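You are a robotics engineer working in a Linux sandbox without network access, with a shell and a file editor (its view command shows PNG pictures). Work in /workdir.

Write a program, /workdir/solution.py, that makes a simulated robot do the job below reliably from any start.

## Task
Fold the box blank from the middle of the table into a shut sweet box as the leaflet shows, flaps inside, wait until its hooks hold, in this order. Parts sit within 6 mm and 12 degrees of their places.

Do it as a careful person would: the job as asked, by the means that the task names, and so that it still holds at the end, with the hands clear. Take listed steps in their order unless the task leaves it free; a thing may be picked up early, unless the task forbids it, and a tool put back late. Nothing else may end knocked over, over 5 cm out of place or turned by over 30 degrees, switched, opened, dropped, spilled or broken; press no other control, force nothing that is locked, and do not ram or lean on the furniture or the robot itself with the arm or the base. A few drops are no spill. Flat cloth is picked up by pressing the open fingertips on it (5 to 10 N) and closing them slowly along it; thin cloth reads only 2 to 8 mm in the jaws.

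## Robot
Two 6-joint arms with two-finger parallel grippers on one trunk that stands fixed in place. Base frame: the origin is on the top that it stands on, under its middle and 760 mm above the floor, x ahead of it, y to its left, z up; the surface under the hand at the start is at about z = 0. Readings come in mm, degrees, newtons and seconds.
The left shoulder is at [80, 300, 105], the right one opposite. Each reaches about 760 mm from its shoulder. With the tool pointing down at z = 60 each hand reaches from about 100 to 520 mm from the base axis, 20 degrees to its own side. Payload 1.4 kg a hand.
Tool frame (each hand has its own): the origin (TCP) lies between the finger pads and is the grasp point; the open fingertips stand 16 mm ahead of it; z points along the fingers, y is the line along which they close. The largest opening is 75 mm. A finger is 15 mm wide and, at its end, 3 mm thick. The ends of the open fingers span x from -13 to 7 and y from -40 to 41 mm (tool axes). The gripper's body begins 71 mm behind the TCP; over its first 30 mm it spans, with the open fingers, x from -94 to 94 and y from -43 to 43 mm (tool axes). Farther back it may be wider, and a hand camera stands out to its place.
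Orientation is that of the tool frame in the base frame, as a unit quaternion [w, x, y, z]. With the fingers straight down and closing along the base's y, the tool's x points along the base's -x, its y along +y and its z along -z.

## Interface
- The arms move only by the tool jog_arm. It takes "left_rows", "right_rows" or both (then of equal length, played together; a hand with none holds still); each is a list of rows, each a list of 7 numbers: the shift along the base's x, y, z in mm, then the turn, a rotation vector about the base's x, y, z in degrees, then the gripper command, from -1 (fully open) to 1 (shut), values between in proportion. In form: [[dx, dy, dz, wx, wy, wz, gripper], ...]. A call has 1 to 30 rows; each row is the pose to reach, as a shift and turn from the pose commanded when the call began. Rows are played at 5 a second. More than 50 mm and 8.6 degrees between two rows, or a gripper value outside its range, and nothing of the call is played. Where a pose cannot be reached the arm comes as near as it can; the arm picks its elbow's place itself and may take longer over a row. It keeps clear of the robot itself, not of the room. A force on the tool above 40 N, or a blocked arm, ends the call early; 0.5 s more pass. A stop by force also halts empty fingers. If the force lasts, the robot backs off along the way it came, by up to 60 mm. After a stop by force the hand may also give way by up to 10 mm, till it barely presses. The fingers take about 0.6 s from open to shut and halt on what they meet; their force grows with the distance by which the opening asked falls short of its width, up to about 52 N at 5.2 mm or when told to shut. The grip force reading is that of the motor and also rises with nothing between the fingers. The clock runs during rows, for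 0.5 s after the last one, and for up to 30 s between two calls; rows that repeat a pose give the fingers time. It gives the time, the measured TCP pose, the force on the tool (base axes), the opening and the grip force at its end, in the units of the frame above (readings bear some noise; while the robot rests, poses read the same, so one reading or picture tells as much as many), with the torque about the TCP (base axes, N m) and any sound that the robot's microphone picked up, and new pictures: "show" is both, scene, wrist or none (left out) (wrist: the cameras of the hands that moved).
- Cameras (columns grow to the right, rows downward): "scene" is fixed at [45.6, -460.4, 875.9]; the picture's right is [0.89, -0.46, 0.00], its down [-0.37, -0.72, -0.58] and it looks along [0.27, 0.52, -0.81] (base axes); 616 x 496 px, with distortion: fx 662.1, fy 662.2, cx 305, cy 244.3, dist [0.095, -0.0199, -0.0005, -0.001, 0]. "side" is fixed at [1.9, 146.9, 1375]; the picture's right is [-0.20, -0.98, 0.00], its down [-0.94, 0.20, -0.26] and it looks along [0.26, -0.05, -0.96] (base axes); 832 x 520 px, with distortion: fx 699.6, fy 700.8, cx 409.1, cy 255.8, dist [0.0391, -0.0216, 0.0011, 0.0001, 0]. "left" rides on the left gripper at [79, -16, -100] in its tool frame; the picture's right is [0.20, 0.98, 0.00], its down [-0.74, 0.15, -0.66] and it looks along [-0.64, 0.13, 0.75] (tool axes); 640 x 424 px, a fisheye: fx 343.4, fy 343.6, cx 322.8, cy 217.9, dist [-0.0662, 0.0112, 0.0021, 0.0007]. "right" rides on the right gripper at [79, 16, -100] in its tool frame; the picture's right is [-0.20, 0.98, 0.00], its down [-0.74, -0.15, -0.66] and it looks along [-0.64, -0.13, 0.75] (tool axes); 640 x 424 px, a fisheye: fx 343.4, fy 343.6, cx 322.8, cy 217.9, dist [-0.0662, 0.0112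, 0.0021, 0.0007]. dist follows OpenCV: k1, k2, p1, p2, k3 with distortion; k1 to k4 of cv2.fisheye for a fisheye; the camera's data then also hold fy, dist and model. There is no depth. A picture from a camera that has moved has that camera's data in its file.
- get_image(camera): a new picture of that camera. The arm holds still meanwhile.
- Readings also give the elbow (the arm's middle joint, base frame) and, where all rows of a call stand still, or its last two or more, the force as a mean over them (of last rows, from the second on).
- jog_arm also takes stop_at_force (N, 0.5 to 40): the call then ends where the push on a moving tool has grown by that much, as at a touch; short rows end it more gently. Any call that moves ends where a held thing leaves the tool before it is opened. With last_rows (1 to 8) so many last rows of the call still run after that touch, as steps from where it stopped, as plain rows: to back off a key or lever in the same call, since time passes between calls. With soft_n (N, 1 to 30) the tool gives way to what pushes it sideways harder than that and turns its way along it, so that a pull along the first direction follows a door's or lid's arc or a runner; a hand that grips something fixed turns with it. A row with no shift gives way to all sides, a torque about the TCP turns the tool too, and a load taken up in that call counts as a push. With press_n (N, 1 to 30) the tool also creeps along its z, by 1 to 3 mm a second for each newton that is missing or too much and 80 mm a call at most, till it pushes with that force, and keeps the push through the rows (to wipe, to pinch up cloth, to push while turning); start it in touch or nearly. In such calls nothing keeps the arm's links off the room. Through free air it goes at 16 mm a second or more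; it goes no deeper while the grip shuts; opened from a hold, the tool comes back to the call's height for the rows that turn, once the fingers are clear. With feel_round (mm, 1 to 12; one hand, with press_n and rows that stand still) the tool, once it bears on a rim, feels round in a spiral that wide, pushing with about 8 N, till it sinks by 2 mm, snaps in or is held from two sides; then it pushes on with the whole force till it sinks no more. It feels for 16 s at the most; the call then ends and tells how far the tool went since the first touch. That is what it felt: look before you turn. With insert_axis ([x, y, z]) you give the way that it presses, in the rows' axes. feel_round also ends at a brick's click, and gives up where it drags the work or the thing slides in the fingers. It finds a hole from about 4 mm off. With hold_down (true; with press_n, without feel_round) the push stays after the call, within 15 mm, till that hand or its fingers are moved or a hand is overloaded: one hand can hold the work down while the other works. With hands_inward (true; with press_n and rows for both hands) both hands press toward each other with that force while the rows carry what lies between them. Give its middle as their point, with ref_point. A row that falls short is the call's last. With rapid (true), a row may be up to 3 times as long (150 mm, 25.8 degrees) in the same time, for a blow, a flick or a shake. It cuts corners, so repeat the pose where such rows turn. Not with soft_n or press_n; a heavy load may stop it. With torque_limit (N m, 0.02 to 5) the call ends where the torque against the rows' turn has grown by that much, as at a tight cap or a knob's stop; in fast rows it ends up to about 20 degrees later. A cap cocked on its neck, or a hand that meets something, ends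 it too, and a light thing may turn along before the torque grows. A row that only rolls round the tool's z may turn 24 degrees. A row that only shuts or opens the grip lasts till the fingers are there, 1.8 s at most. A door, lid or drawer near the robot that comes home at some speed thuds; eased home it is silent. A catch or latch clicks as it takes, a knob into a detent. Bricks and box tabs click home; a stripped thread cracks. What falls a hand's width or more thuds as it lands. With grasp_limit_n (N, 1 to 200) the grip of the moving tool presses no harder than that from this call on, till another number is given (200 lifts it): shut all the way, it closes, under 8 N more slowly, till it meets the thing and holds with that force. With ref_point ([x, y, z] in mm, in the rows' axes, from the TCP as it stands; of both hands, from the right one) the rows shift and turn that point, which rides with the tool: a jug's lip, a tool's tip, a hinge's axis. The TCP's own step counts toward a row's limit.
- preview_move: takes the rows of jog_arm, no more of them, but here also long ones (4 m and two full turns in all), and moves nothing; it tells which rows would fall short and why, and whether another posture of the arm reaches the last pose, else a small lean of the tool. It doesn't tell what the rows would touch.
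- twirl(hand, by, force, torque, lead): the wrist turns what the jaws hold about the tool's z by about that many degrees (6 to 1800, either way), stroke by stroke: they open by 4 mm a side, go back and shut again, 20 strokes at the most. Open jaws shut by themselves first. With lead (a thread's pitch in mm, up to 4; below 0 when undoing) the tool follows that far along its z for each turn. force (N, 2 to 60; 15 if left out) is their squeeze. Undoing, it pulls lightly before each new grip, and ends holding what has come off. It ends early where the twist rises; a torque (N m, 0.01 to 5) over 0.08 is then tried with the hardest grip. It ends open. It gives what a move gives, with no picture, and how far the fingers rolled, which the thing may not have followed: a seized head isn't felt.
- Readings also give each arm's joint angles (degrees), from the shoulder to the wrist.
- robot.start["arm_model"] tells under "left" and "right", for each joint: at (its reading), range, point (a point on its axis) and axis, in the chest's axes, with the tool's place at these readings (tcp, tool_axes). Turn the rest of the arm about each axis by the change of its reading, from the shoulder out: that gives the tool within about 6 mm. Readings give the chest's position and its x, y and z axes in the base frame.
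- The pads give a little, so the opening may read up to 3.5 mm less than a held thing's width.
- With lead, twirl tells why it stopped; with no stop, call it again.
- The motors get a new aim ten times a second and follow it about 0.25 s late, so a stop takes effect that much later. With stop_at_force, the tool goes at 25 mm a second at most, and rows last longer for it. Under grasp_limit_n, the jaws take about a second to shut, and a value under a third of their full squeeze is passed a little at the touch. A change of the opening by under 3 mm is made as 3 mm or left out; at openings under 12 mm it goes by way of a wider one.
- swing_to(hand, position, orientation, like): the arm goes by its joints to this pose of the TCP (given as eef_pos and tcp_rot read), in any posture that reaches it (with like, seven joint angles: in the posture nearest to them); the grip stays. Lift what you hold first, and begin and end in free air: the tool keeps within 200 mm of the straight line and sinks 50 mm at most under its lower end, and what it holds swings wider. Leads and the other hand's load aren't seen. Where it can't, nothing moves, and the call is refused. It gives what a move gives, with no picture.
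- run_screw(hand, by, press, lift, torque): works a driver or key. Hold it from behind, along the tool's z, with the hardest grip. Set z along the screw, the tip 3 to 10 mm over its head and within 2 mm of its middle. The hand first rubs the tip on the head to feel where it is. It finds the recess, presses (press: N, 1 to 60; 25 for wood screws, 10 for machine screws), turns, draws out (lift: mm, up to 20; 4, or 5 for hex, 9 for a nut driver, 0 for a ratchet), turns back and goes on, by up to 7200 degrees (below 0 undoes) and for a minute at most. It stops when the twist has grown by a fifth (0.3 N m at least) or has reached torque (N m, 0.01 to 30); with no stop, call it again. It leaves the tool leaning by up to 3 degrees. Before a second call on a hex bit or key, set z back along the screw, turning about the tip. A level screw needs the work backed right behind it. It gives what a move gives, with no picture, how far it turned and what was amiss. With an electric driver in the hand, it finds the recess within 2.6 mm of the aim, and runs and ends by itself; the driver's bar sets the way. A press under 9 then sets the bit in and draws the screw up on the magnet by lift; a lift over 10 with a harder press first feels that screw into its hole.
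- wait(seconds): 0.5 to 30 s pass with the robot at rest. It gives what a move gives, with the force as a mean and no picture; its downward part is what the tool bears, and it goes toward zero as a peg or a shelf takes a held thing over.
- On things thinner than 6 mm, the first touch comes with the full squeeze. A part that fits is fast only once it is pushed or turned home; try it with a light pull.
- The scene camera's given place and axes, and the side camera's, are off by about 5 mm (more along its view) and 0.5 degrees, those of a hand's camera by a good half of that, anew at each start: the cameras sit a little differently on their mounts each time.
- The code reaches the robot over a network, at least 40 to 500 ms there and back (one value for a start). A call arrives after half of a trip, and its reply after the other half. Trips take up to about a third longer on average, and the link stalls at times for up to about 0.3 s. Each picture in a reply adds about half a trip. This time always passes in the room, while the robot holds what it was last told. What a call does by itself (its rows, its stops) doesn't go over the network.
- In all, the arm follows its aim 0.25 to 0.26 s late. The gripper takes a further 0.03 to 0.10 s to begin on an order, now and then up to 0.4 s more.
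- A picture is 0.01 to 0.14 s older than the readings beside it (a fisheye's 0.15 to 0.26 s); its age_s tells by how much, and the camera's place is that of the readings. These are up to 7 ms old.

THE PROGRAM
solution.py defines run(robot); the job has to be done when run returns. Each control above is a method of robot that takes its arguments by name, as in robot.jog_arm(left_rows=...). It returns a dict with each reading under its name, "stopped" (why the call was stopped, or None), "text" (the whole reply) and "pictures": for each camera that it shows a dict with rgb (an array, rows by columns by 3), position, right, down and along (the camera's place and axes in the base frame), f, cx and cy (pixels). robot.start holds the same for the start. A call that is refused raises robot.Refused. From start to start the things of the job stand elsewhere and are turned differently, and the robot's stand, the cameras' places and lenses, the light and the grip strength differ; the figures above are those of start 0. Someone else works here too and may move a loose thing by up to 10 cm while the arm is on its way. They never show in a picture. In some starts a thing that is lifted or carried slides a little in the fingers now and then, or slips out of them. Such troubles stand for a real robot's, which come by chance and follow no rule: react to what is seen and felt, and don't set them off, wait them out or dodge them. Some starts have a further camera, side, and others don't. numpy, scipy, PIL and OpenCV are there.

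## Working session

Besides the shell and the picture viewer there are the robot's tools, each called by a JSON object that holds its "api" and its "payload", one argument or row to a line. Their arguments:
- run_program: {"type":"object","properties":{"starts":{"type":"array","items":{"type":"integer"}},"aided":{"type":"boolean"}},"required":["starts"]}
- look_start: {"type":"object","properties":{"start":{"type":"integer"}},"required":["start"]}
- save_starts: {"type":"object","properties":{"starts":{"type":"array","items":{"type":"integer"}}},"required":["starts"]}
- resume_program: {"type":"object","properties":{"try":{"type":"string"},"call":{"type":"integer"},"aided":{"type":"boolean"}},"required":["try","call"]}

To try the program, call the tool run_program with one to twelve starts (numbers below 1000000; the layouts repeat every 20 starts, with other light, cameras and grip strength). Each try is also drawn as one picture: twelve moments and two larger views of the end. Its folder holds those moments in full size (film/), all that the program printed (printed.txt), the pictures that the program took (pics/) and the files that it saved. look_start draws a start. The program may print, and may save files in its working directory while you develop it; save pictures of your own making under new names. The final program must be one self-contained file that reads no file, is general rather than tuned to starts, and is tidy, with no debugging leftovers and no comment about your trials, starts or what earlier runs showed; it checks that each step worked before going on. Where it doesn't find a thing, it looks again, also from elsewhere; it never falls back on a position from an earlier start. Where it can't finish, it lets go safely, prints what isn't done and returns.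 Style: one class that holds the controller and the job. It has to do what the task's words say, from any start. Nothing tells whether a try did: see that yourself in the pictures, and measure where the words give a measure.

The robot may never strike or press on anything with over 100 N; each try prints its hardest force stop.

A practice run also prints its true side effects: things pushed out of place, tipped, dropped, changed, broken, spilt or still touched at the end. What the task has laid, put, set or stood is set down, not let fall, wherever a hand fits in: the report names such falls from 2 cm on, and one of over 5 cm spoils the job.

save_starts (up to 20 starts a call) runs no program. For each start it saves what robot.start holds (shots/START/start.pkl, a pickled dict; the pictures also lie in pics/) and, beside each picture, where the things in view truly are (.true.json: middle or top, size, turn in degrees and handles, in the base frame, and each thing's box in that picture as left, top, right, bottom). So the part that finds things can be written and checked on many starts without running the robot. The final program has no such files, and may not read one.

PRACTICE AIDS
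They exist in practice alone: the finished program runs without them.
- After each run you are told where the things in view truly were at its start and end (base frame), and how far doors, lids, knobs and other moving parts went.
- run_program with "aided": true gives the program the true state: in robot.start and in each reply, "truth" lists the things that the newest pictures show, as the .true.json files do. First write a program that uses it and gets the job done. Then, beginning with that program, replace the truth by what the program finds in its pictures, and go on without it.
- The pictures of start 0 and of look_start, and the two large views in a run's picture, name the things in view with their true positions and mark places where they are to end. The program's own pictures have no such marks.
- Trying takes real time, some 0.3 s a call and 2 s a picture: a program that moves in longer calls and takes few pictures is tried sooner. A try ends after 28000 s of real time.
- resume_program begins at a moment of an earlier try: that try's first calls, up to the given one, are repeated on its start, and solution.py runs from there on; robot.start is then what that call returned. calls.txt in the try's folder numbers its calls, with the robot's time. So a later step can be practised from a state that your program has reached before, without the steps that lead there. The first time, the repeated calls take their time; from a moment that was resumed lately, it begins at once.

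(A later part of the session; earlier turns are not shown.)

```bash
cd /workdir && cat dev/sol.py | sed -n 1,520p
```

```text
"""Folds a sweet box from its blank with two arms.

A jointed model of the blank is fitted to the edges in the hand cameras' pictures, together with the
errors of both arms. Every fold is planned on that model and measured afterwards. When a step fails,
the robot lets go, finds the box again and goes on from the first step whose result is missing.
"""
import contextlib
import itertools

import cv2
import numpy as np
from scipy.sparse.csgraph import dijkstra
from scipy.spatial import KDTree
from scipy.spatial.transform import Rotation

# ---------------------------------------------------------------- geometry


def unit(v):
    v = np.asarray(v, float)
    return v / np.linalg.norm(v)


def rot(v):
    """Rotation matrix of a rotation vector in degrees."""
    return cv2.Rodrigues(np.radians(np.asarray(v, float)))[0]


def rotvec(R):
    return Rotation.from_matrix(R).as_rotvec(degrees=True)


def frame(R=np.eye(3), p=(0, 0, 0)):
    T = np.eye(4)
    T[:3, :3], T[:3, 3] = R, p
    return T


def tool_frame(tip, z, x):
    """The frame at tip whose fingers point along z and whose camera side faces about x."""
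    z, y = unit(z), unit(np.cross(z, x))
    return frame(np.column_stack([np.cross(y, z), y, z]), tip)


def turn_about(point, v):
    R = rot(v)
    return frame(R, point - R @ point)


def inv(T):
    return frame(T[:3, :3].T, -T[:3, :3].T @ T[:3, 3])


def carry(T, X):
    return np.asarray(X, float) @ T[:3, :3].T + T[:3, 3]


def back_off(T, distance):
    return T @ frame(p=[0, 0, -distance])


def raised(T, height):
    return frame(p=[0, 0, height]) @ T


def on_table(yaw, x, y):
    return frame(rot([0, 0, yaw]), [x, y, 0])


def filled(points):
    """The points of a convex body and points on the lines between them."""
    points, f = points[::1 + len(points) // 30], np.linspace(0, 0.5, 3)[:, None, None, None]
    return (f * points[:, None] + (1 - f) * points[None]).reshape(-1, 3)


def squared_up(M):
    U, _, V = np.linalg.svd(M)
    return U @ V


def twist(axis, point):
    """Motion of one degree about a line, as (rotation, shift of the origin)."""
    return np.radians(np.r_[axis, np.cross(point, axis)])


def shift(axis):
    return np.r_[0, 0, 0, axis]


def sin(a):
    return np.sin(np.radians(a))


def cos(a):
    return np.cos(np.radians(a))


def project(cam, X):
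    """Points in camera axes to pixels."""
    k, x, y, z = cam['dist'], X[..., 0], X[..., 1], X[..., 2]
    if cam['model'] == 'fisheye':
        r = np.hypot(x, y) + 1e-9
        t = np.arctan2(r, z)
        s = t * np.polyval([k[3], k[2], k[1], k[0], 1], t * t) / r
    else:
        z = np.maximum(z, 1)
        s = np.polyval([k[1], k[0], 1], np.minimum((x * x + y * y) / z ** 2, 1)) / z
    return np.stack([cam['f'] * x * s + cam['cx'], cam['fy'] * y * s + cam['cy']], -1)


def rays(cam, px):
    """Pixels to directions in camera axes."""
    k = cam['dist']
    a, b = (px[..., 0] - cam['cx']) / cam['f'], (px[..., 1] - cam['cy']) / cam['fy']
    d = t = np.hypot(a, b) + 1e-9
    fisheye = cam['model'] == 'fisheye'
    for _ in range(8):
        t = d / np.polyval([k[3], k[2], k[1], k[0], 1] if fisheye else [k[1], k[0], 1], t * t)
    t = t if fisheye else np.arctan(t)
    return np.stack([a / d * np.sin(t), b / d * np.sin(t), np.cos(t)], -1)


def sample(image, px, how=cv2.INTER_LINEAR):
    return cv2.remap(image, px[..., 0].astype(np.float32), px[..., 1].astype(np.float32), how)


# ---------------------------------------------------------------- the blank
# Box axes: u along the floor, v toward the lid, z up. The end at +u is "R", that at -u is "L".
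# A panel is (parent, point on its crease, outward direction, outline) on the flat blank.

def blank_panels():
    ear = [(113 + 11 * cos(a), 87 + 11 * sin(a)) for a in np.linspace(-45, 130, 7)]
    hook = [(90.3, 55.3), (130.5, 57), (130.5, 63.5), (117.5, 76), *ear, (103, 93.5), (90.3, 104)]

    def strip(u, v0, v1):
        return [(-u, v0), (u, v0), (u, v1), (-u, v1)]

    panels = {'floor': (None, (0, 0), (0, 1), strip(89, -54, 54)),
              'front': ('floor', (0, -54), (0, -1), strip(90.3, -54, -104)),
              'back': ('floor', (0, 54), (0, 1), strip(90.3, 54, 104.3)),
              'lid': ('back', (0, 104.3), (0, 1), strip(87, 104.3, 210.3)),
              'tuck': ('lid', (0, 210.3), (0, 1), strip(85.5, 210.3, 240))}
    at_each_end = {'end': ('floor', [(89, -53), (138, -53), (138, 53), (89, 53)]),
                   'fhook': ('front', [(u, -v) for u, v in hook]),
                   'bhook': ('back', hook),
                   'side': ('lid', [(87, 106), (124, 114.5), (124, 201.5), (87, 209.5)]),
                   'corner': ('tuck', [(85.5, 211), (125.5, 218), (125.5, 238), (85.5, 240)])}
    for end, s in (('R', 1), ('L', -1)):
        for name, (parent, outline) in at_each_end.items():
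            panels[name + end] = (parent, (s * outline[0][0], 0), (s, 0), [(s * u, v) for u, v in outline])
    return panels


PANELS = blank_panels()
PANEL = {name: i for i, name in enumerate(PANELS)}
PARENT = [PANEL.get(p[0], -1) for p in PANELS.values()]
HINGE = np.array([[*p[1], 0] for p in PANELS.values()], float)
AXIS = np.array([[p[2][1], -p[2][0], 0] for p in PANELS.values()], float)
OUTLINE = [np.array(p[3], float) for p in PANELS.values()]
CARRIED_BY = np.zeros((len(PANELS), len(PANELS)), bool)
for _i in range(1, len(PANELS)):
    CARRIED_BY[_i] = CARRIED_BY[PARENT[_i]] | (np.arange(len(PANELS)) == _i)
RIM, CREASE, SLIT = range(3)


def edge_points(step=4.0):
    """Points on all edges of the flat blank: panel, kind, place, tangent, inward direction."""
    rows = []

    def add(i, a, b, kind, inward):
        count, t = max(1, round(np.linalg.norm(b - a) / step)), unit(b - a)
        for f in (np.arange(count) + 0.5) / count:
            rows.append([i, kind, *(a + f * (b - a)), 0, *t, 0, -inward * t[1], inward * t[0], 0])

    for i, P in enumerate(OUTLINE):
        Q = np.roll(P, -1, 0)
        inward = np.sign((P[:, 0] * Q[:, 1] - P[:, 1] * Q[:, 0]).sum())
        for a, b in zip(P, Q):
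            on = [j for j in range(1, len(PANELS))
                  if abs(np.cross(np.c_[[a, b], [0, 0]] - HINGE[j], AXIS[j])).max() < 0.1]
            if not any(PARENT[j] == i for j in on):
                add(i, a, b, CREASE if i in on else RIM, inward)
    for (end, s), t in itertools.product((('R', 1), ('L', -1)), (1, -1)):
        add(PANEL['end' + end], np.array([110 * s, 27 * t]), np.array([128 * s, 41.7 * t]), SLIT, 1)
    r = np.array(rows)
    return r[:, 0].astype(int), r[:, 1].astype(int), r[:, 2:5], r[:, 5:8], r[:, 8:11]


EDGE_PANEL, EDGE_KIND, EDGE_PLACE, EDGE_TANGENT, EDGE_INWARD = edge_points()
GRID = [np.vstack([EDGE_PLACE[EDGE_PANEL == i][::2] * f + np.r_[P.mean(0), 0] * (1 - f) for f in (1, 0.7, 0.4)])
        for i, P in enumerate(OUTLINE)]


def panel_frames(box, angles):
    T = [box]
    for i in range(1, len(PANELS)):
        T.append(T[PARENT[i]] @ turn_about(HINGE[i], AXIS[i] * angles[i]))
    return np.array(T)


def on_lid(u, along, depth, lid):
    """Box axes of a point so far along the lid from its hinge and so deep under it."""
    return np.array([u, 54 - along * sin(lid) - depth * cos(lid), 51.5 + along * cos(lid) - depth * sin(lid)])


def first_hit(T, D):
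    """How far the rays D go to the nearest panel (frames T in camera axes); inf for a miss."""
    best = np.full(len(D), np.inf)
    for F, a in zip(T, OUTLINE):
        o, d = -F[:3, 3] @ F[:3, :3], D @ F[:3, :3]
        t = -o[2] / np.where(abs(d[:, 2]) < 1e-9, 1e-9, d[:, 2])
        p = o[:2] + t[:, None] * d[:, :2]
        k = np.flatnonzero((t > 0) & (t < best) & (p > a.min(0)).all(1) & (p < a.max(0)).all(1))
        b, x, y = np.roll(a, -1, 0), p[k, :1], p[k, 1:]
        crossing = a[:, 0] + (y - a[:, 1]) * (b[:, 0] - a[:, 0]) / (b[:, 1] - a[:, 1] + 1e-9)
        k = k[(((a[:, 1] > y) != (b[:, 1] > y)) & (x < crossing)).sum(1) % 2 == 1]
        best[k] = t[k]
    return best


# ---------------------------------------------------------------- the robot

HANDS = ('left', 'right')
SIDE = {'left': -1, 'right': 1}
END = {'left': 'L', 'right': 'R'}
OTHER = {'left': 'right', 'right': 'left'}
HOME = np.array([-90.0, 270, -15])  # yaw, x and y at which both hands reach all creases
FAR = 520  # the leaflet and the finished boxes stand beyond this x
JOINTS = [0, 1, 3, 4, 5, 6]
TIP = frame(p=(0, 0, 16))
OPEN = 75.0
ROLL = -90
BALL = np.array([unit(v) for v in itertools.product((-1, 0, 1), repeat=3) if any(v)])


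def hand_hulls(width):
    """Convex parts of a hand, in the frame of its fingertips."""
    hulls = []
    for s in (1, -1):
        cuts = [[[x, s * (width / 2 + y), -back] for x, y in ((7, 0), (7, thick), (7 - wide, 0), (7 - wide, 0.6 * thick))]
                for back, wide, thick in ((0, 10, 1.7), (27, 34, 6.5), (50, 61, 16), (67, 98, 23), (88, 101, 23))]
        hulls += [np.array(a + b) for a, b in zip(cuts, cuts[1:])]
    return hulls + [np.array(list(itertools.product((-94, 10), (-45, 45), (-76, -116))), float)]


class Halt(Exception):
    """A step could not be done."""


class FellShort(Halt):
    """An arm would not go all of its way."""


# Parts of the estimated state: the box's pose and crease angles; for each arm its joint offsets,
# the shift and tilt of its base and the mount of its camera.
POSE, ANGLES = slice(0, 6), slice(6, 21)
ARM = {'left': 21, 'right': 38}
MOUNT = {'left': 32, 'right': 49}
STATE = 55
CARD_Z = 1.2


class BoxFolder:
    def __init__(self, robot):
        self.robot = robot
        self.now = dict(robot.start)
        self.model = {}
        for hand in HANDS:
            m, chest = robot.start['arm_model'][hand], np.array(robot.start['chest position'])
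            self.model[hand] = dict(
                at=np.array(m['at'])[JOINTS], range=np.array(m['range'])[JOINTS],
                point=np.array(m['point'])[JOINTS] + chest, axis=np.array([unit(m['axis'][j]) for j in JOINTS]),
                tool=frame(squared_up(np.array(m['tool_axes']).T), np.array(m['tcp']) + chest) @ TIP)
        self.aim = {hand: self.joints(hand) for hand in HANDS}
        self.width = {hand: OPEN for hand in HANDS}
        self.done = 0
        self.views = []
        self.prior = None
        self.x = np.zeros(STATE)
        self.x[3:6] = 310, 0, CARD_Z
        self.x[ANGLES] = [0, 35, 0, 0, 30] + [30] * 10
        arm = [2.5] * 6 + [7, 7, 7, 1, 1] + [0.4] * 3 + [3, 3, 4]
        self.P = np.diag(np.array([0.2, 0.2, 5, 12, 12, 0.3, 1e-3] + [20] * 14 + arm + arm) ** 2)

    # ------------------------------------------------------------ kinematics

    def chain(self, hand, q):
        """Fingertip frame, and a point and the direction of each joint's axis."""
        m, T, points, axes = self.model[hand], np.eye(4), [], []
        for point, axis, angle in zip(m['point'], m['axis'], q - m['at']):
            points.append(carry(T, point))
            axes.append(T[:3, :3] @ axis)
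            T = T @ turn_about(point, axis * angle)
        return T @ m['tool'], np.array(points), np.array(axes)

    def joints(self, hand):
        return np.array(self.now[hand + '_joint angles'])[JOINTS]

    def read_pose(self, hand):
        w, *xyz = self.now[hand + '_tcp_rot']
        return frame(Rotation.from_quat([*xyz, w]).as_matrix(), self.now[hand + '_eef_pos']) @ TIP

    def true_chain(self, hand, q, x=None):
        """Like chain, for where the arm truly is at the readings q."""
        c = (self.x if x is None else x)[ARM[hand]:]
        base = frame(p=c[6:9]) @ turn_about(self.model[hand]['point'][0], [c[9], c[10], 0])
        T, points, axes = self.chain(hand, q + c[:6])
        return base @ T, carry(base, points), axes @ base[:3, :3].T

    def pose(self, hand):
        return self.true_chain(hand, self.joints(hand))[0]

    def solve(self, hand, goal, seed=None):
        """Joint readings that truly bring the fingertips to goal; None if out of reach."""
        low, high = (self.model[hand]['range'] + [1.5, -1.5]).T
        toward = goal[:2, 3] - self.model[hand]['point'][0, :2]
        heading = np.degrees(np.arctan2(toward[1], toward[0]))
        for q in [seed] if seed is not None else [[-heading, 10, 80, 50, 90, r] for r in (0, 90, -90)]:
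            for _ in range(40):
                T, points, axes = self.true_chain(hand, np.array(q, float))
                miss = np.r_[goal[:3, 3] - T[:3, 3], 150 * np.radians(rotvec(goal[:3, :3] @ T[:3, :3].T))]
                if abs(miss).max() < 0.03:
                    return np.array(q, float)
                J = np.vstack([np.cross(axes, T[:3, 3] - points).T, 150 * axes.T])
                step = np.degrees(np.linalg.solve(J.T @ J + 25 * np.eye(6), J.T @ miss))
                q = np.clip(q + step * min(1, 25 / abs(step).max()), low, high)
        return None

    # ------------------------------------------------------------ seeing

    @property
    def box(self):
        return self.box_frame(self.x)

    @staticmethod
    def box_frame(x):
        return frame(rot([x[0], x[1], 0]) @ rot([0, 0, x[2]]), x[3:6])

    def angle(self, name):
        return self.x[ANGLES][PANEL[name]]

    def loosen(self, index, spread, value=None):
        """Forgets what is known of one number of the state."""
        self.views = []
        self.P[index, :] = self.P[:, index] = 0
        self.P[index, index] = spread ** 2
        if value is not None:
            self.x[index] = value

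    def expect(self, spread, **angles):
        for name, value in angles.items():
            self.loosen(ANGLES.start + PANEL[name], spread, value)

    def disturb(self, slide, turn, lift=0.3, tilt=0.3):
        """The box may have moved by so much."""
        for i, spread in ((0, tilt), (1, tilt), (5, lift)):
            self.loosen(i, spread, CARD_Z if i == 5 else 0)
        self.P[[2, 3, 4], [2, 3, 4]] += np.array([turn, slide, slide]) ** 2

    def camera(self, view, x):
        """A view's camera frame in state x, and the motion that each number of the state gives it."""
        name, C, motion = view['name'], view['given'], np.zeros((STATE, 6))
        if name in HANDS:
            (T, points, axes), i = self.true_chain(name, view['q'], x), MOUNT[name]
            C = T @ inv(view['read']) @ C @ frame(rot(x[i:i + 3]), x[i + 3:i + 6])
            motion[ARM[name]:i + 6] = ([twist(a, p) for a, p in zip(axes, points)] + [shift(e) for e in np.eye(3)]
                                       + [twist(e, points[0]) for e in np.eye(3)[:2]]
                                       + [twist(e, C[:3, 3]) for e in C[:3, :3].T] + [shift(e) for e in C[:3, :3].T])
        return C, motion

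    def make_view(self, name, cam):
        """A picture's colours and brightness, its likeness to card, and where the robot does not hide it."""
        view = dict(name=name, cam=cam, given=frame(
            squared_up(np.column_stack([cam['right'], cam['down'], cam['along']])), cam['position']))
        if name in HANDS:
            view.update(q=self.joints(name), read=self.read_pose(name))
        rgb = cam['rgb'].astype(np.float32)
        red, green, blue = cv2.split(np.log(cv2.GaussianBlur(rgb, (0, 0), 1.1) + 10))
        view['card'] = np.clip(((red + green) / 2 - blue) / 0.28, 0, 1)
        view['colours'] = cv2.split(cv2.GaussianBlur(rgb, (0, 0), 0.8))
        view['light'] = np.log(cv2.GaussianBlur(rgb.mean(2), (0, 0), 0.9) + 10)
        free = view['free'] = np.zeros(red.shape, np.uint8)
        free[3:-3, 3:-3] = 1
        if name in HANDS:
            free &= cv2.circle(np.zeros_like(free), (round(cam['cx']), round(cam['cy'])), 335, 1, -1)
        to_camera = inv(self.camera(view, self.x)[0])
        for hand in HANDS:
            for part in self.body(hand, self.joints(hand), self.now[hand + '_width'])[:9 if hand == name else None]:
                X = carry(to_camera, filled(part))
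                X = X[X[:, 2] > 0.1 * np.linalg.norm(X, axis=1)]
                if len(X) > 2:
                    hull = cv2.convexHull(project(cam, X).round().astype(np.int32))
                    cv2.fillConvexPoly(free, hull, 0)
                    cv2.polylines(free, [hull], True, 0, 21 if name in HANDS else 9)
        return view

    @staticmethod
    def edge_scores(view, T, reach, wanted=True):
        """For the edge points in sight: how much the picture looks like such an edge, across it."""
        cam, R = view['cam'], T[EDGE_PANEL, :3, :3]
        X = np.einsum('nij,nj->ni', R, EDGE_PLACE) + T[EDGE_PANEL, :3, 3]
        p = project(cam, X)
        along = project(cam, X + np.einsum('nij,nj->ni', R, EDGE_TANGENT)) - p
        inward = project(cam, X + np.einsum('nij,nj->ni', R, EDGE_INWARD)) - p
        scale, far = np.linalg.norm(along, axis=1) + 1e-9, np.linalg.norm(X, axis=1)
        along /= scale[:, None]
        n = along[:, ::-1] * [-1, 1]
        n *= np.where((inward * n).sum(1) < 0, 1, -1)[:, None]
        k = np.flatnonzero(wanted & (X[:, 2] > 0.3 * far) & (scale > 0.25)
                           & (sample(view['free'], p[:, None], cv2.INTER_NEAREST)[:, 0] > 0))
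        k = k[first_hit(T, X[k]) > 1 - 2.5 / far[k]]
        if len(k) < 2:
            return None
        X, p, n, along, scale, kind = X[k], p[k], n[k], along[k], scale[k], EDGE_KIND[k]
        within, beyond, farther = np.isfinite(first_hit(T, rays(cam, np.vstack(
            [p + n * o for o in (-3, 2.5, min(reach, 6) + 1)])))).reshape(3, -1)
        outline = within & ~beyond & ~farther & (kind != SLIT)
        fold = ~within & beyond & farther & (kind == CREASE)
        across = np.arange(-reach - 3, reach + 3.5)
        grid = (p[:, None, None] + n[:, None, None] * across[None, :, None, None]
                + (along * np.clip(1.4 * scale, 1, 3.5)[:, None])[:, None, None] * np.linspace(-1, 1, 5)[:, None])

        def profile(image):
            a = sample(image, grid.reshape(len(k), -1, 2)).reshape(len(k), -1, 5).mean(2)
            return {d: a[:, 3 + d:len(across) - 3 + d] for d in range(-3, 4)}

        c, light, free = profile(view['card']), profile(view['light']), profile(view['free'])
        colours = [profile(colour) for colour in view['colours']]
        jump = np.sqrt(sum((a[-1] - a[1]) ** 2 for a in colours))
        jump /= np.maximum(cv2.dilate(jump, np.ones((1, 5))), sum(a[-3] + a[3] for a in colours) / 75 + 1.2)
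        step = 5 * jump * np.clip((c[-2] + c[-3] - c[2] - c[3]) / 2, -0.7, 0.7)
        ridge = light[0] - (light[-2] + light[2] + light[-3] + light[3]) / 4
        sharp = abs(light[-1] - light[1])
        on_card = (np.minimum(c[-3], c[3]) > 0.25) & (within & beyond)[:, None]
        inner = np.choose(kind[:, None], [np.maximum(1.5 * ridge - 0.5 * sharp, sharp) / 0.04,
                                          np.maximum(2.2 * ridge - 0.5 * sharp, 0.8 * sharp) / 0.03, -ridge / 0.03])
        score = np.select([outline[:, None], fold[:, None], on_card], [step, -step, inner])
        score = np.maximum(score, 0) * (np.minimum(free[-3], free[3]) > 0.9)
        return dict(k=k, X=X, p=p, n=n, scale=scale, outline=outline | fold, inner=within & beyond, score=score)

    def find_edges(self, view, T, reach):
        """Adds how far from its expected place each edge point is seen, and a weight."""
        m = self.edge_scores(view, T, reach)
        if m:
            S, across = m['score'], np.arange(-reach, reach + 0.5)
            peak = np.zeros(S.shape, bool)
            peak[:, 1:-1] = (S[:, 1:-1] >= S[:, :-2]) & (S[:, 1:-1] > S[:, 2:])
            j = (np.minimum(S, 2.5 + 0.1 * S) * peak * np.exp(-(across / reach) ** 2)).argmax(1)
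            i, j = np.arange(len(S)), np.clip(j, 1, len(across) - 2)
            a, b, c = S[i, j - 1], S[i, j], S[i, j + 1]
            m['offset'] = across[j] + np.clip(0.5 * (a - c) / np.minimum(a - 2 * b + c, -1e-6), -0.5, 0.5)
            m['weight'] = (np.where(m['outline'], 1, 0.7 if reach <= 6 else 0.25)
                           * (peak[i, j] & (b > 1)) * np.minimum(m['scale'], 1))
        return m

    def linearise(self, views, x, reach):
        """Rows d(offset)/d(state, each camera's own wobble), offsets and weights."""
        panels = panel_frames(self.box_frame(x), x[ANGLES])
        box = ([twist(e, x[3:6]) for e in np.eye(3)] + [shift(e) for e in np.eye(3)]
               + [twist(F[:3, :3] @ a, carry(F, p)) for F, a, p in zip(panels, AXIS, HINGE)])
        out = []
        for i, view in enumerate(views):
            C, motion = self.camera(view, x)
            pivot, own = carry(C, [0, 0, 130]), slice(STATE + 6 * i, STATE + 6 * i + 6)
            C = frame(p=x[own][3:]) @ turn_about(pivot, x[own][:3]) @ C
            m = view['edges'] = self.find_edges(view, inv(C) @ panels, reach)
            view['panels'] = inv(C) @ panels
            if not m:
                continue
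            g = np.stack([((project(view['cam'], m['X'] + 0.01 * e) - m['p']) * m['n']).sum(1) / 0.01
                          for e in np.eye(3)], 1) @ C[:3, :3].T
            h = np.hstack([np.cross(carry(C, m['X']), g), g])
            J = np.zeros((len(h), len(x)))
            J[:, :STATE] = -h @ motion.T
            J[:, :ANGLES.stop] = h @ np.array(box).T
            J[:, ANGLES] *= CARRIED_BY[EDGE_PANEL[m['k']]]
            J[:, own] = -h @ np.array([twist(e, pivot) for e in np.eye(3)] + [shift(e) for e in np.eye(3)]).T
            out.append((J, m['offset'], m['weight']))
        return [np.concatenate(part) for part in zip(*out)]

    def fit(self, start, reaches):
        """The state that fits the views best, and its covariance."""
        views, wobble = self.views, np.zeros(6 * len(self.views))
        prior, x = np.r_[self.prior[0], wobble], np.r_[start, wobble]
        known = np.diag(np.r_[np.zeros(STATE), np.tile([0.3] * 3 + [0.9] * 3, len(views)) ** -2.0])
        known[:STATE, :STATE] = np.linalg.inv(self.prior[1])
        for reach in reaches:
            rows = self.linearise(views, x, reach)
            if not rows:
                return self.prior
            (J, offset, weight), spread, step = rows, max(reach / 4, 1), np.zeros(len(x))
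            for widen in (2.5, 1, 1, 1, 1, 1):
                w = weight / (1 + ((offset - J @ step) / (widen * spread)) ** 2) ** 2 / (2 * spread) ** 2
                H = J.T @ (J * w[:, None]) + known
                step = np.linalg.solve(H, J.T @ (w * offset) - known @ (x - prior))
            x += step
        self.linearise(views, x, 4)
        return x[:STATE], np.linalg.inv(H)[:STATE, :STATE]

    def scan_angles(self, x):
        """Tries each doubtful crease over its range and keeps the angle whose edges are seen best."""
        x = x.copy()
        boxes = [view['panels'][0] for view in self.views]
        angles, expected = x[ANGLES], self.prior[0][ANGLES]
        for i, spread in enumerate(np.sqrt(np.diag(self.prior[1])[ANGLES])):
            if spread < 4:
                continue
            trials, merits = [angles[i], *np.arange(-3 * spread, 3 * spread, 3.5) + expected[i]], []
            for angles[i] in trials:
                merit = -((angles[i] - expected[i]) / spread) ** 2
                for view, box in zip(self.views, boxes):
                    m = self.edge_scores(view, panel_frames(box, angles), 2, EDGE_PANEL == i)
                    if m:
                        merit += ((np.clip(m['score'].max(1), 0, 2) - 0.8) * np.minimum(m['scale'], 1)
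                                  * np.where(m['outline'], 1, 0.5 * m['inner'])).sum()
                merits.append(merit)
            angles[i] = trials[np.argmax(merits)]
        return x

    def absorb(self, views, anywhere=False):
```

```bash
cd /workdir && sed -n 520,860p dev/sol.py
```

```text
    def absorb(self, views, anywhere=False):
        """Updates the state from new views; gives the share of the edges that is seen where it should be."""
        if not self.views:
            self.prior = self.x.copy(), self.P.copy()
        self.views += views
        start = self.x
        for view in views if anywhere else []:
            _, *place = self.search(view, 70, range(-15, 16, 3))
            start = start + self.state_for(view, place) - self.x
        x, _ = self.fit(start, (20, 14, 10, 7, 5))
        self.x, self.P = self.fit(self.scan_angles(x), (7, 5, 4, 4))
        found = [((m['weight'] > 0) & (abs(m['offset']) < 2))[m['outline'] | m['inner'] & (EDGE_KIND[m['k']] != SLIT)]
                 for m in (view['edges'] for view in views) if m]
        return sum(f.sum() for f in found) / (10 + sum(map(len, found)))

    def search(self, view, span, turns):
        """Where the box's shadow on the table, as the camera casts it, best covers card: (score, yaw, x, y)."""
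        C, cell, size = self.camera(view, self.x)[0], 3.0, 100
        count = size + round(span / cell)
        axis = np.arange(-count, count + 1) * cell
        X = carry(inv(C), np.dstack([*np.meshgrid(self.x[3] + axis, self.x[4] + axis), np.zeros((len(axis),) * 2)]))
        px = project(view['cam'], X)
        seen = sample(view['free'], px, cv2.INTER_NEAREST) * (X[..., 2] > 0.3 * np.linalg.norm(X, axis=2))
        evidence = (np.clip(3 * sample(view['card'], px) - 1.3, -1, 1) * seen).astype(np.float32)
        places, best = axis[size:-size], (0.0, *self.x[2:5])
        for yaw in self.x[2] + np.array(turns):
            shadow = np.zeros((2 * size + 1,) * 2, np.uint8)
            for F, outline in zip(panel_frames(frame(rot([0, 0, yaw]), self.x[3:6]), self.x[ANGLES]), OUTLINE):
                ray = carry(F, np.c_[outline, np.zeros(len(outline))]) - C[:3, 3]
                ground = C[:2, 3] + ray[:, :2] * C[2, 3] / np.maximum(-ray[:, 2:], 10)
                cv2.fillPoly(shadow, [((ground - self.x[3:5]) / cell + size).round().astype(np.int32)], 1)
            inner, outer = cv2.erode(shadow, np.ones((11, 11))), cv2.dilate(shadow, np.ones((11, 11)))
            template = (2.0 * shadow - 0.7 * inner - outer).astype(np.float32)
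            score = cv2.matchTemplate(evidence, template, cv2.TM_CCORR)
            row, column = np.unravel_index(score.argmax(), score.shape)
            best = max(best, (score.max(), yaw, self.x[3] + places[column], self.x[4] + places[row]))
        return best

    def state_for(self, view, place):
        """The likeliest state in which this view shows the box at place (yaw, x, y)."""
        to_place = np.zeros((3, 6))
        to_place[0, 2] = np.degrees(1)
        to_place[1:] = np.array([np.r_[np.cross(self.x[3:6], e), e] for e in np.eye(3)[:2]])
        J = -to_place @ self.camera(view, self.x)[1].T
        J[:, 2:5] = np.eye(3)
        return self.x + self.P @ J.T @ np.linalg.solve(J @ self.P @ J.T + np.eye(3), np.array(place) - self.x[2:5])

    def new_views(self, cameras):
        self.call('wait', seconds=0.5)
        return [self.make_view(name, self.call('get_image', camera=name)['pictures'][name]) for name in cameras]

    def look(self, *hands, anywhere=False):
        """Measures the box with the hands' cameras; halts if it is not about where it should be."""
        before = self.x.copy(), self.P.copy(), []
        if self.absorb(self.new_views(hands), anywhere) < 0.44:
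            self.x, self.P, self.views = before
            raise Halt('the box is not seen where it should be')

    def confirm(self, **least):
        for name, angle in least.items():
            if self.angle(name) < angle:
                raise Halt(f'the crease "{name}" is seen at {self.angle(name):.0f} degrees only')

    # ------------------------------------------------------------ moving

    def call(self, tool, **arguments):
        try:
            reply = getattr(self.robot, tool)(**arguments)
        except self.robot.Refused as refusal:
            raise Halt(f'a call was refused: {refusal}') from refusal
        self.now.update(reply)
        return reply

    def aimed(self, hand):
        return self.true_chain(hand, self.aim[hand])[0]

    def play(self, steps, hold=0):
        """Plays steps, for each hand a list of (joints, opening), and stays for hold more rows."""
        steps = {hand: s + s[-1:] * (hold + max(map(len, steps.values())) - len(s)) for hand, s in steps.items()}
        for first in range(0, max(map(len, steps.values())), 30):
            rows = {}
            for hand, s in steps.items():
                A = self.chain(hand, self.aim[hand])[0] @ inv(TIP)
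                poses = [(self.chain(hand, q)[0] @ inv(TIP), w) for q, w in s[first:first + 30]]
                rows[hand + '_rows'] = [np.r_[T[:3, 3] - A[:3, 3], rotvec(T[:3, :3] @ A[:3, :3].T),
                                              np.clip(1 - 2 * w / OPEN, -1, 1)].tolist() for T, w in poses]
            reply = self.call('jog_arm', show='none', **rows)
            for hand, s in steps.items():
                self.aim[hand], self.width[hand] = s[first:first + 30][-1]
            if reply['stopped'] or 'out of reach' in reply['text']:
                self.aim.update({hand: self.joints(hand) for hand in steps})
                raise Halt(reply['stopped']) if reply['stopped'] else FellShort('an arm fell short of its way')

    def move(self, paths, speed=12, turn=6, hold=0):
        """Takes the hands through their way points (frame, opening) in straight lines, at speed mm a row."""
        paths = {hand: [(self.aimed(hand), self.width[hand])] + list(path) for hand, path in paths.items()}
        steps = {hand: [(self.aim[hand], self.width[hand])] for hand in paths}
        for k in range(1, max(map(len, paths.values()))):
            legs = {hand: (*path[min(k, len(path)) - 1], *path[min(k, len(path) - 1)]) for hand, path in paths.items()}
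            count = max(int(np.ceil(max(np.linalg.norm(B[:3, 3] - A[:3, 3]) / speed, abs(b - a) / (2 * speed), 1,
                                        np.linalg.norm(rotvec(B[:3, :3] @ A[:3, :3].T)) / turn)))
                        for A, a, B, b in legs.values())
            for (hand, (A, a, B, b)), f in itertools.product(legs.items(), np.arange(1, count + 1) / count):
                T = frame(rot(f * rotvec(B[:3, :3] @ A[:3, :3].T)) @ A[:3, :3], A[:3, 3] + f * (B[:3, 3] - A[:3, 3]))
                q = self.solve(hand, T, steps[hand][-1][0])
                if q is None:
                    raise Halt(f'the {hand} hand cannot reach {T[:3, 3].round()}')
                steps[hand].append((q, a + f * (b - a)))
        self.play({hand: s[1:] for hand, s in steps.items()}, hold)

    def room(self, hand, q):
        """How far a posture is from the joints' ends (degrees) and from the robot's body (thirds of mm)."""
        if q is None:
            return -1
        T, points, _ = self.chain(hand, q)
        low, high = self.model[hand]['range'].T
        eye, wrist = carry(T, [[89, 0, -127], [-44, 0, -140]])
        trunk = np.linalg.norm(np.vstack([points[3:], eye, wrist])[:, :2], axis=1).min() - 75
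        own_arm = np.linalg.norm(eye - np.vstack([np.linspace(points[0], points[1], 3),
                                                  np.linspace(points[1], points[2], 9)]), axis=1).min() - 85
        return min((q - low).min(), (high - q).min(), trunk / 3, own_arm / 3)

    def body(self, hand, q, width):
        """Convex parts of a hand (the first nine) and of its camera and arm, as points in the base frame."""
        T, points, _ = self.true_chain(hand, q)
        eye, wrist = carry(T, [[89, 18 * SIDE[hand], -127], [-44, 0, -135]])
        links = [*points, wrist]
        return ([carry(T, h) for h in hand_hulls(width)]
                + [np.vstack([eye + 22 * BALL, carry(T, [0, 0, -130]) + 10 * BALL])]
                + [np.vstack([a + 40 * BALL, b + 40 * BALL]) for a, b in zip(links, links[1:])])

    def risk_gauge(self, hand, width, shyness=1):
        """A function that tells how near a posture comes to the box, the other arm and the room; 0 if far."""
        shape = np.vstack([filled(hull) for hull in hand_hulls(width)])
        shape = shape[np.unique((shape / 12).round(), axis=0, return_index=True)[1]]
        box = KDTree(np.vstack(list(map(carry, panel_frames(self.box, self.x[ANGLES]), GRID))))
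        other = KDTree(np.vstack(list(map(filled, self.body(OTHER[hand], self.aim[OTHER[hand]], self.width[OTHER[hand]])))))

        def risk(q):
            T, points, _ = self.true_chain(hand, q)
            eye, wrist = carry(T, [[89, 18 * SIDE[hand], -127], [-44, 0, -135]])
            arm = np.linspace(points[2:], [*points[3:], wrist], 6).reshape(-1, 3)
            spots = np.vstack([carry(T, shape), eye, arm])
            radii = np.r_[np.full(len(shape), 3), 22, np.full(len(arm), 38)]
            gaps = [*(things.query(spots, distance_upper_bound=100)[0] for things in (other, box)),
                    spots[:, 2] + 10, np.maximum(FAR - spots[:, 0], spots[:, 2] - 260) + 12]
            gaps = np.r_[(np.array(gaps) - radii).min(1), 10 + 5 * self.room(hand, q)]
            return (np.maximum(25 - gaps, 0) ** 3).sum() / 80 + shyness * max(55 - gaps[0], 0) ** 2 / 40

        return risk

    def route(self, hand, goal, risk):
        """Joint stations up to goal: a short way through scattered postures that keeps clear of things."""
        ends, chance = [self.aim[hand], goal], np.random.default_rng(0)
        near = [self.solve(hand, raised(back_off(self.true_chain(hand, q)[0], back), up), q)
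                for q, back, up in itertools.product(ends, (0, 50, 110), (0, 70))]
        posts = ends + [q for q in near if q is not None]
        for a, b in chance.integers(len(posts), size=(80, 2)):
            between = posts[a] + chance.random() * (posts[b] - posts[a])
            posts.append(between + chance.normal([-8, -4, -12, 8, 0, 0], [12, 5, 10, 10, 10, 10]))
        posts = np.array(ends + [q for q in posts[2:] if self.room(hand, q) > 1])
        risks = np.array([risk(q) for q in posts])
        cost = abs(posts[:, None] - posts).max(2) + 10 + (risks[:, None] + risks) / 2
        tried, best = set(), (np.inf, [1, 0])
        while len(tried) < 150:
            before, way = dijkstra(cost, indices=0, return_predecessors=True)[1], [1]
            while way[-1]:
                way.append(before[way[-1]])
            legs = {(min(leg), max(leg)) for leg in zip(way, way[1:])}
            for a, b in legs - tried:
                count = 3 + int(abs(posts[a] - posts[b]).max() / 5)
                cost[[a, b], [b, a]] += sum(map(risk, np.linspace(posts[a], posts[b], count)[1:-1]))
            best = min(best, (sum(cost[leg] for leg in legs), way))
            if legs <= tried:
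                break
            tried |= legs
        return list(posts[best[1][-2::-1]])

    def joint_rows(self, hand, start, end):
        """Postures from start to end that are less than a row apart."""
        marks = [self.chain(hand, q)[0] for q in np.linspace(start, end, 25)]
        count = 24 * max(max(np.linalg.norm(B[:3, 3] - A[:3, 3]) / 36, np.linalg.norm(rotvec(B[:3, :3] @ A[:3, :3].T)) / 8)
                         for A, B in zip(marks, marks[1:]))
        return list(np.linspace(start, end, 2 + int(count))[1:])

    def travel(self, hand, T, width=OPEN):
        """Takes a hand through free air to the frame T; farther from the other arm if that is in the way."""
        goal = self.solve(hand, T)
        if goal is None:
            raise Halt(f'the {hand} hand cannot reach {T[:3, 3].round()}')
        for shyness in (1, 5, 25):
            stations = self.route(hand, goal, self.risk_gauge(hand, max(width, self.width[hand]), shyness))
            way = [q for leg in zip([self.aim[hand]] + stations, stations) for q in self.joint_rows(hand, *leg)]
            with contextlib.suppress(FellShort):
                return self.play({hand: list(zip(way, np.linspace(self.width[hand], width, len(way) + 1)[1:]))})
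        raise Halt(f'the {hand} hand finds no way to {T[:3, 3].round()}')

    # ------------------------------------------------------------ places at the box

    @property
    def level(self):
        return on_table(*self.x[2:5])

    def at(self, hand, tip, z, x):
        """A fingertip frame from box axes, in which +u is the hand's own end."""
        mirror = np.array([SIDE[hand], 1, 1])
        return self.level @ tool_frame(mirror * tip, mirror * z, mirror * x)

    def leaning(self, hand, tip, heading, lean):
        """Fingers that point down, leaning toward the lid (heading 0) or toward the other end (90)."""
        ahead, up = np.array([-sin(heading), cos(heading), 0]), np.array([0, 0, 1])
        return self.at(hand, tip, sin(lean) * ahead - cos(lean) * up, -cos(lean) * ahead - sin(lean) * up)

    def gripping(self, grip, **angles):
        """Where a grip (a panel and the fingertip frame on the flat blank) is, with creases at these angles."""
        A = [angles.get(name, self.angle(name)) for name in PANELS]
        return panel_frames(raised(self.level, CARD_Z), A)[PANEL[grip[0]]] @ grip[1]

    @staticmethod
    def flap_grip(hand, flap, u, v, lean):
        """A grip from the hand's own end on a flap there; lean turns the fingers toward the lid's edge."""
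        s = SIDE[hand]
        return flap + END[hand], tool_frame([s * u, v, 0], [-s * cos(lean), sin(lean), 0], [0, -1, 0])

    @staticmethod
    def front_grip(hand, u=35, lean=45, camera=1):
        """A grip on the front wall, with the camera toward the hand's own end (1) or the other (-1)."""
        s = SIDE[hand]
        return 'front', tool_frame([s * u, -80, 0], [-s * sin(lean), cos(lean), 0], [s * camera, 0, 0])

    @staticmethod
    def viewpoint(target, heading, lean, distance):
        """The fingertip frame at which a hand's camera looks at target."""
        R = rot([0, 0, heading])
        T = tool_frame([0, 0, 0], R @ [sin(lean), 0, -cos(lean)], R @ [-cos(lean), 0, -sin(lean)])
        return frame(p=target - carry(T, [79, 0, -116] + distance * unit([-0.55, 0, 0.83]))) @ T

    def reaches(self, hand, *poses):
        return all(self.room(hand, self.solve(hand, T)) > 3 for T in poses)

    # ------------------------------------------------------------ handling

    def take(self, grips, lift=0, width=28, up=35):
        """Pinches panels after a close look; lift raises them by some degrees, so that a finger fits below."""
        def poses():
            return {hand: self.gripping(g, **{g[0]: self.angle(g[0]) + lift}) for hand, g in grips.items()}

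        for hand, T in poses().items():
            self.travel(hand, raised(back_off(T, 45 if up else 60), up))
        self.look(*grips)
        self.move({hand: [(back_off(T, 35), width), (T, width)] for hand, T in poses().items()}, speed=14)
        self.move({hand: [(T, 0)] for hand, T in poses().items()}, hold=2)
        self.expect(2, **{name: self.angle(name) + lift for name, _ in grips.values()})

    def swing(self, grips, down=0, **to):
        """Turns creases to these angles with the pinching hands, which press the box down by so many mm."""
        start = {name: self.angle(name) for name in to}
        count = 1 + int(max(abs(to[name] - start[name]) for name in to) / 12)
        way = [{name: start[name] + f * (to[name] - start[name]) for name in to} for f in np.linspace(0, 1, count + 1)]
        self.move({hand: [(raised(self.gripping(grip, **angles), -down), 0) for angles in way[1:]]
                   for hand, grip in grips.items()}, turn=7)
        self.expect(2, **to)

    def let_go(self, *hands, back=45, up=35):
        paths = {}
        for hand in hands:
            T, width = self.aimed(hand), max(self.width[hand], 24)
            paths[hand] = [(T, width)] * 3 + [(back_off(T, back), width), (raised(back_off(T, back), up), OPEN)]
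        self.move(paths, speed=18)
        self.disturb(2, 1.5, 1, 1)

    def park(self, hand):
        self.travel(hand, tool_frame([280, -250 * SIDE[hand], 150], [0.2, 0, -1], [-1, 0, 0]))

    def withdraw(self):
        """Lets go of whatever is held, as far as the arms allow, and parks both hands."""
        for hand in HANDS:
            with contextlib.suppress(Halt):
                self.move({hand: [(self.aimed(hand), max(self.width[hand], 24))]}, hold=3)
                self.let_go(hand)
        for hand in HANDS:
            with contextlib.suppress(Halt):
                self.park(hand)
                self.call('wait', seconds=1)
                if np.linalg.norm((self.pose(hand) - self.aimed(hand))[:3, 3]) > 3:
                    self.aim[hand] = self.joints(hand)

    # ------------------------------------------------------------ finding and placing the box

    def overlook(self, hand, heading):
        """Takes a hand's camera to where it sees the whole box from about this heading."""
        middle = carry(self.level, [0, 60, 0] if self.angle('back') < 45 else [0, 0, 60]) - [0, 60 * SIDE[hand], 0]
        risk = self.risk_gauge(hand, OPEN)
        for less, lean, distance in itertools.product((0, 25, 50), (8, 20, 35), (300, 275)):
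            T = self.viewpoint(middle, SIDE[hand] * (heading - less), lean, distance)
            if self.reaches(hand, T) and risk(self.solve(hand, T)) < 8:
                return self.travel(hand, T)
        self.park(hand)

    def survey(self, anywhere=False):
        for heading in (40, 85):
            for hand in HANDS:
                self.overlook(hand, heading)
            self.look(*HANDS, anywhere=anywhere and heading == 40)

    def find(self, camera):
        """Searches one camera's picture for the box, then measures its place and creases from near."""
        untouched = self.prior is None
        if camera in HANDS:
            self.overlook(camera, 40)
        view, found = self.new_views([camera])[0], []
        span, turns = (220, range(-180, 180, 6)) if untouched else (150, range(-120, 121, 6))
        for back, lid in [(0, 0)] if untouched else [(0, 0), (90, 0), (90, 45), (90, 85)]:
            self.expect(3, back=back, lid=lid)
            found.append((*self.search(view, span, turns), back, lid))
        score, *place, back, lid = max(found)
        if score < 300:
            raise Halt(f'the {camera} camera does not show the box')
        self.disturb(0, 0)
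        for index, spread, value in zip((2, 3, 4), (5, 12, 12), place):
            self.loosen(index, spread, value)
        self.expect(20, **{name: self.angle(name) for name in list(PANELS)[1:]})
        self.expect(12 if back else 3, back=back, lid=lid)
        self.survey(anywhere=True)

    def way_home(self):
        """Motions that carry the box home, turning it before it comes near the trunk; none if it is there."""
        turn = (HOME[0] - self.x[2] + 180) % 360 - 180
        if abs(turn) < 4 and np.linalg.norm(HOME[1:] - self.x[3:5]) < 12:
            return []
        start, end = carry(self.level, [0, 68, 0]), carry(on_table(*HOME), [0, 68, 0])
        return [frame(p=(end - start) * [f ** (1 + abs(turn) / 50), f, 0]) @ turn_about(start, [0, 0, turn * f])
                for f in np.linspace(0, 1, 2 + int(max(abs(turn) / 6, np.linalg.norm(end - start) / 15)))]

    def carry_along(self, way):
        """Carries the box by its front wall as far along the way as one hand gets with one grip."""
        rest, start, choices = self.angle('front'), self.level, []
        lift, held = (0, rest) if rest > 75 else (8, 68)
        for hand, style in itertools.product(HANDS, ((45, 1), (25, 1), (0, 1), (0, -1))):
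            grip = self.front_grip(hand, 0, *style)
            low = self.gripping(grip, front=rest)
```

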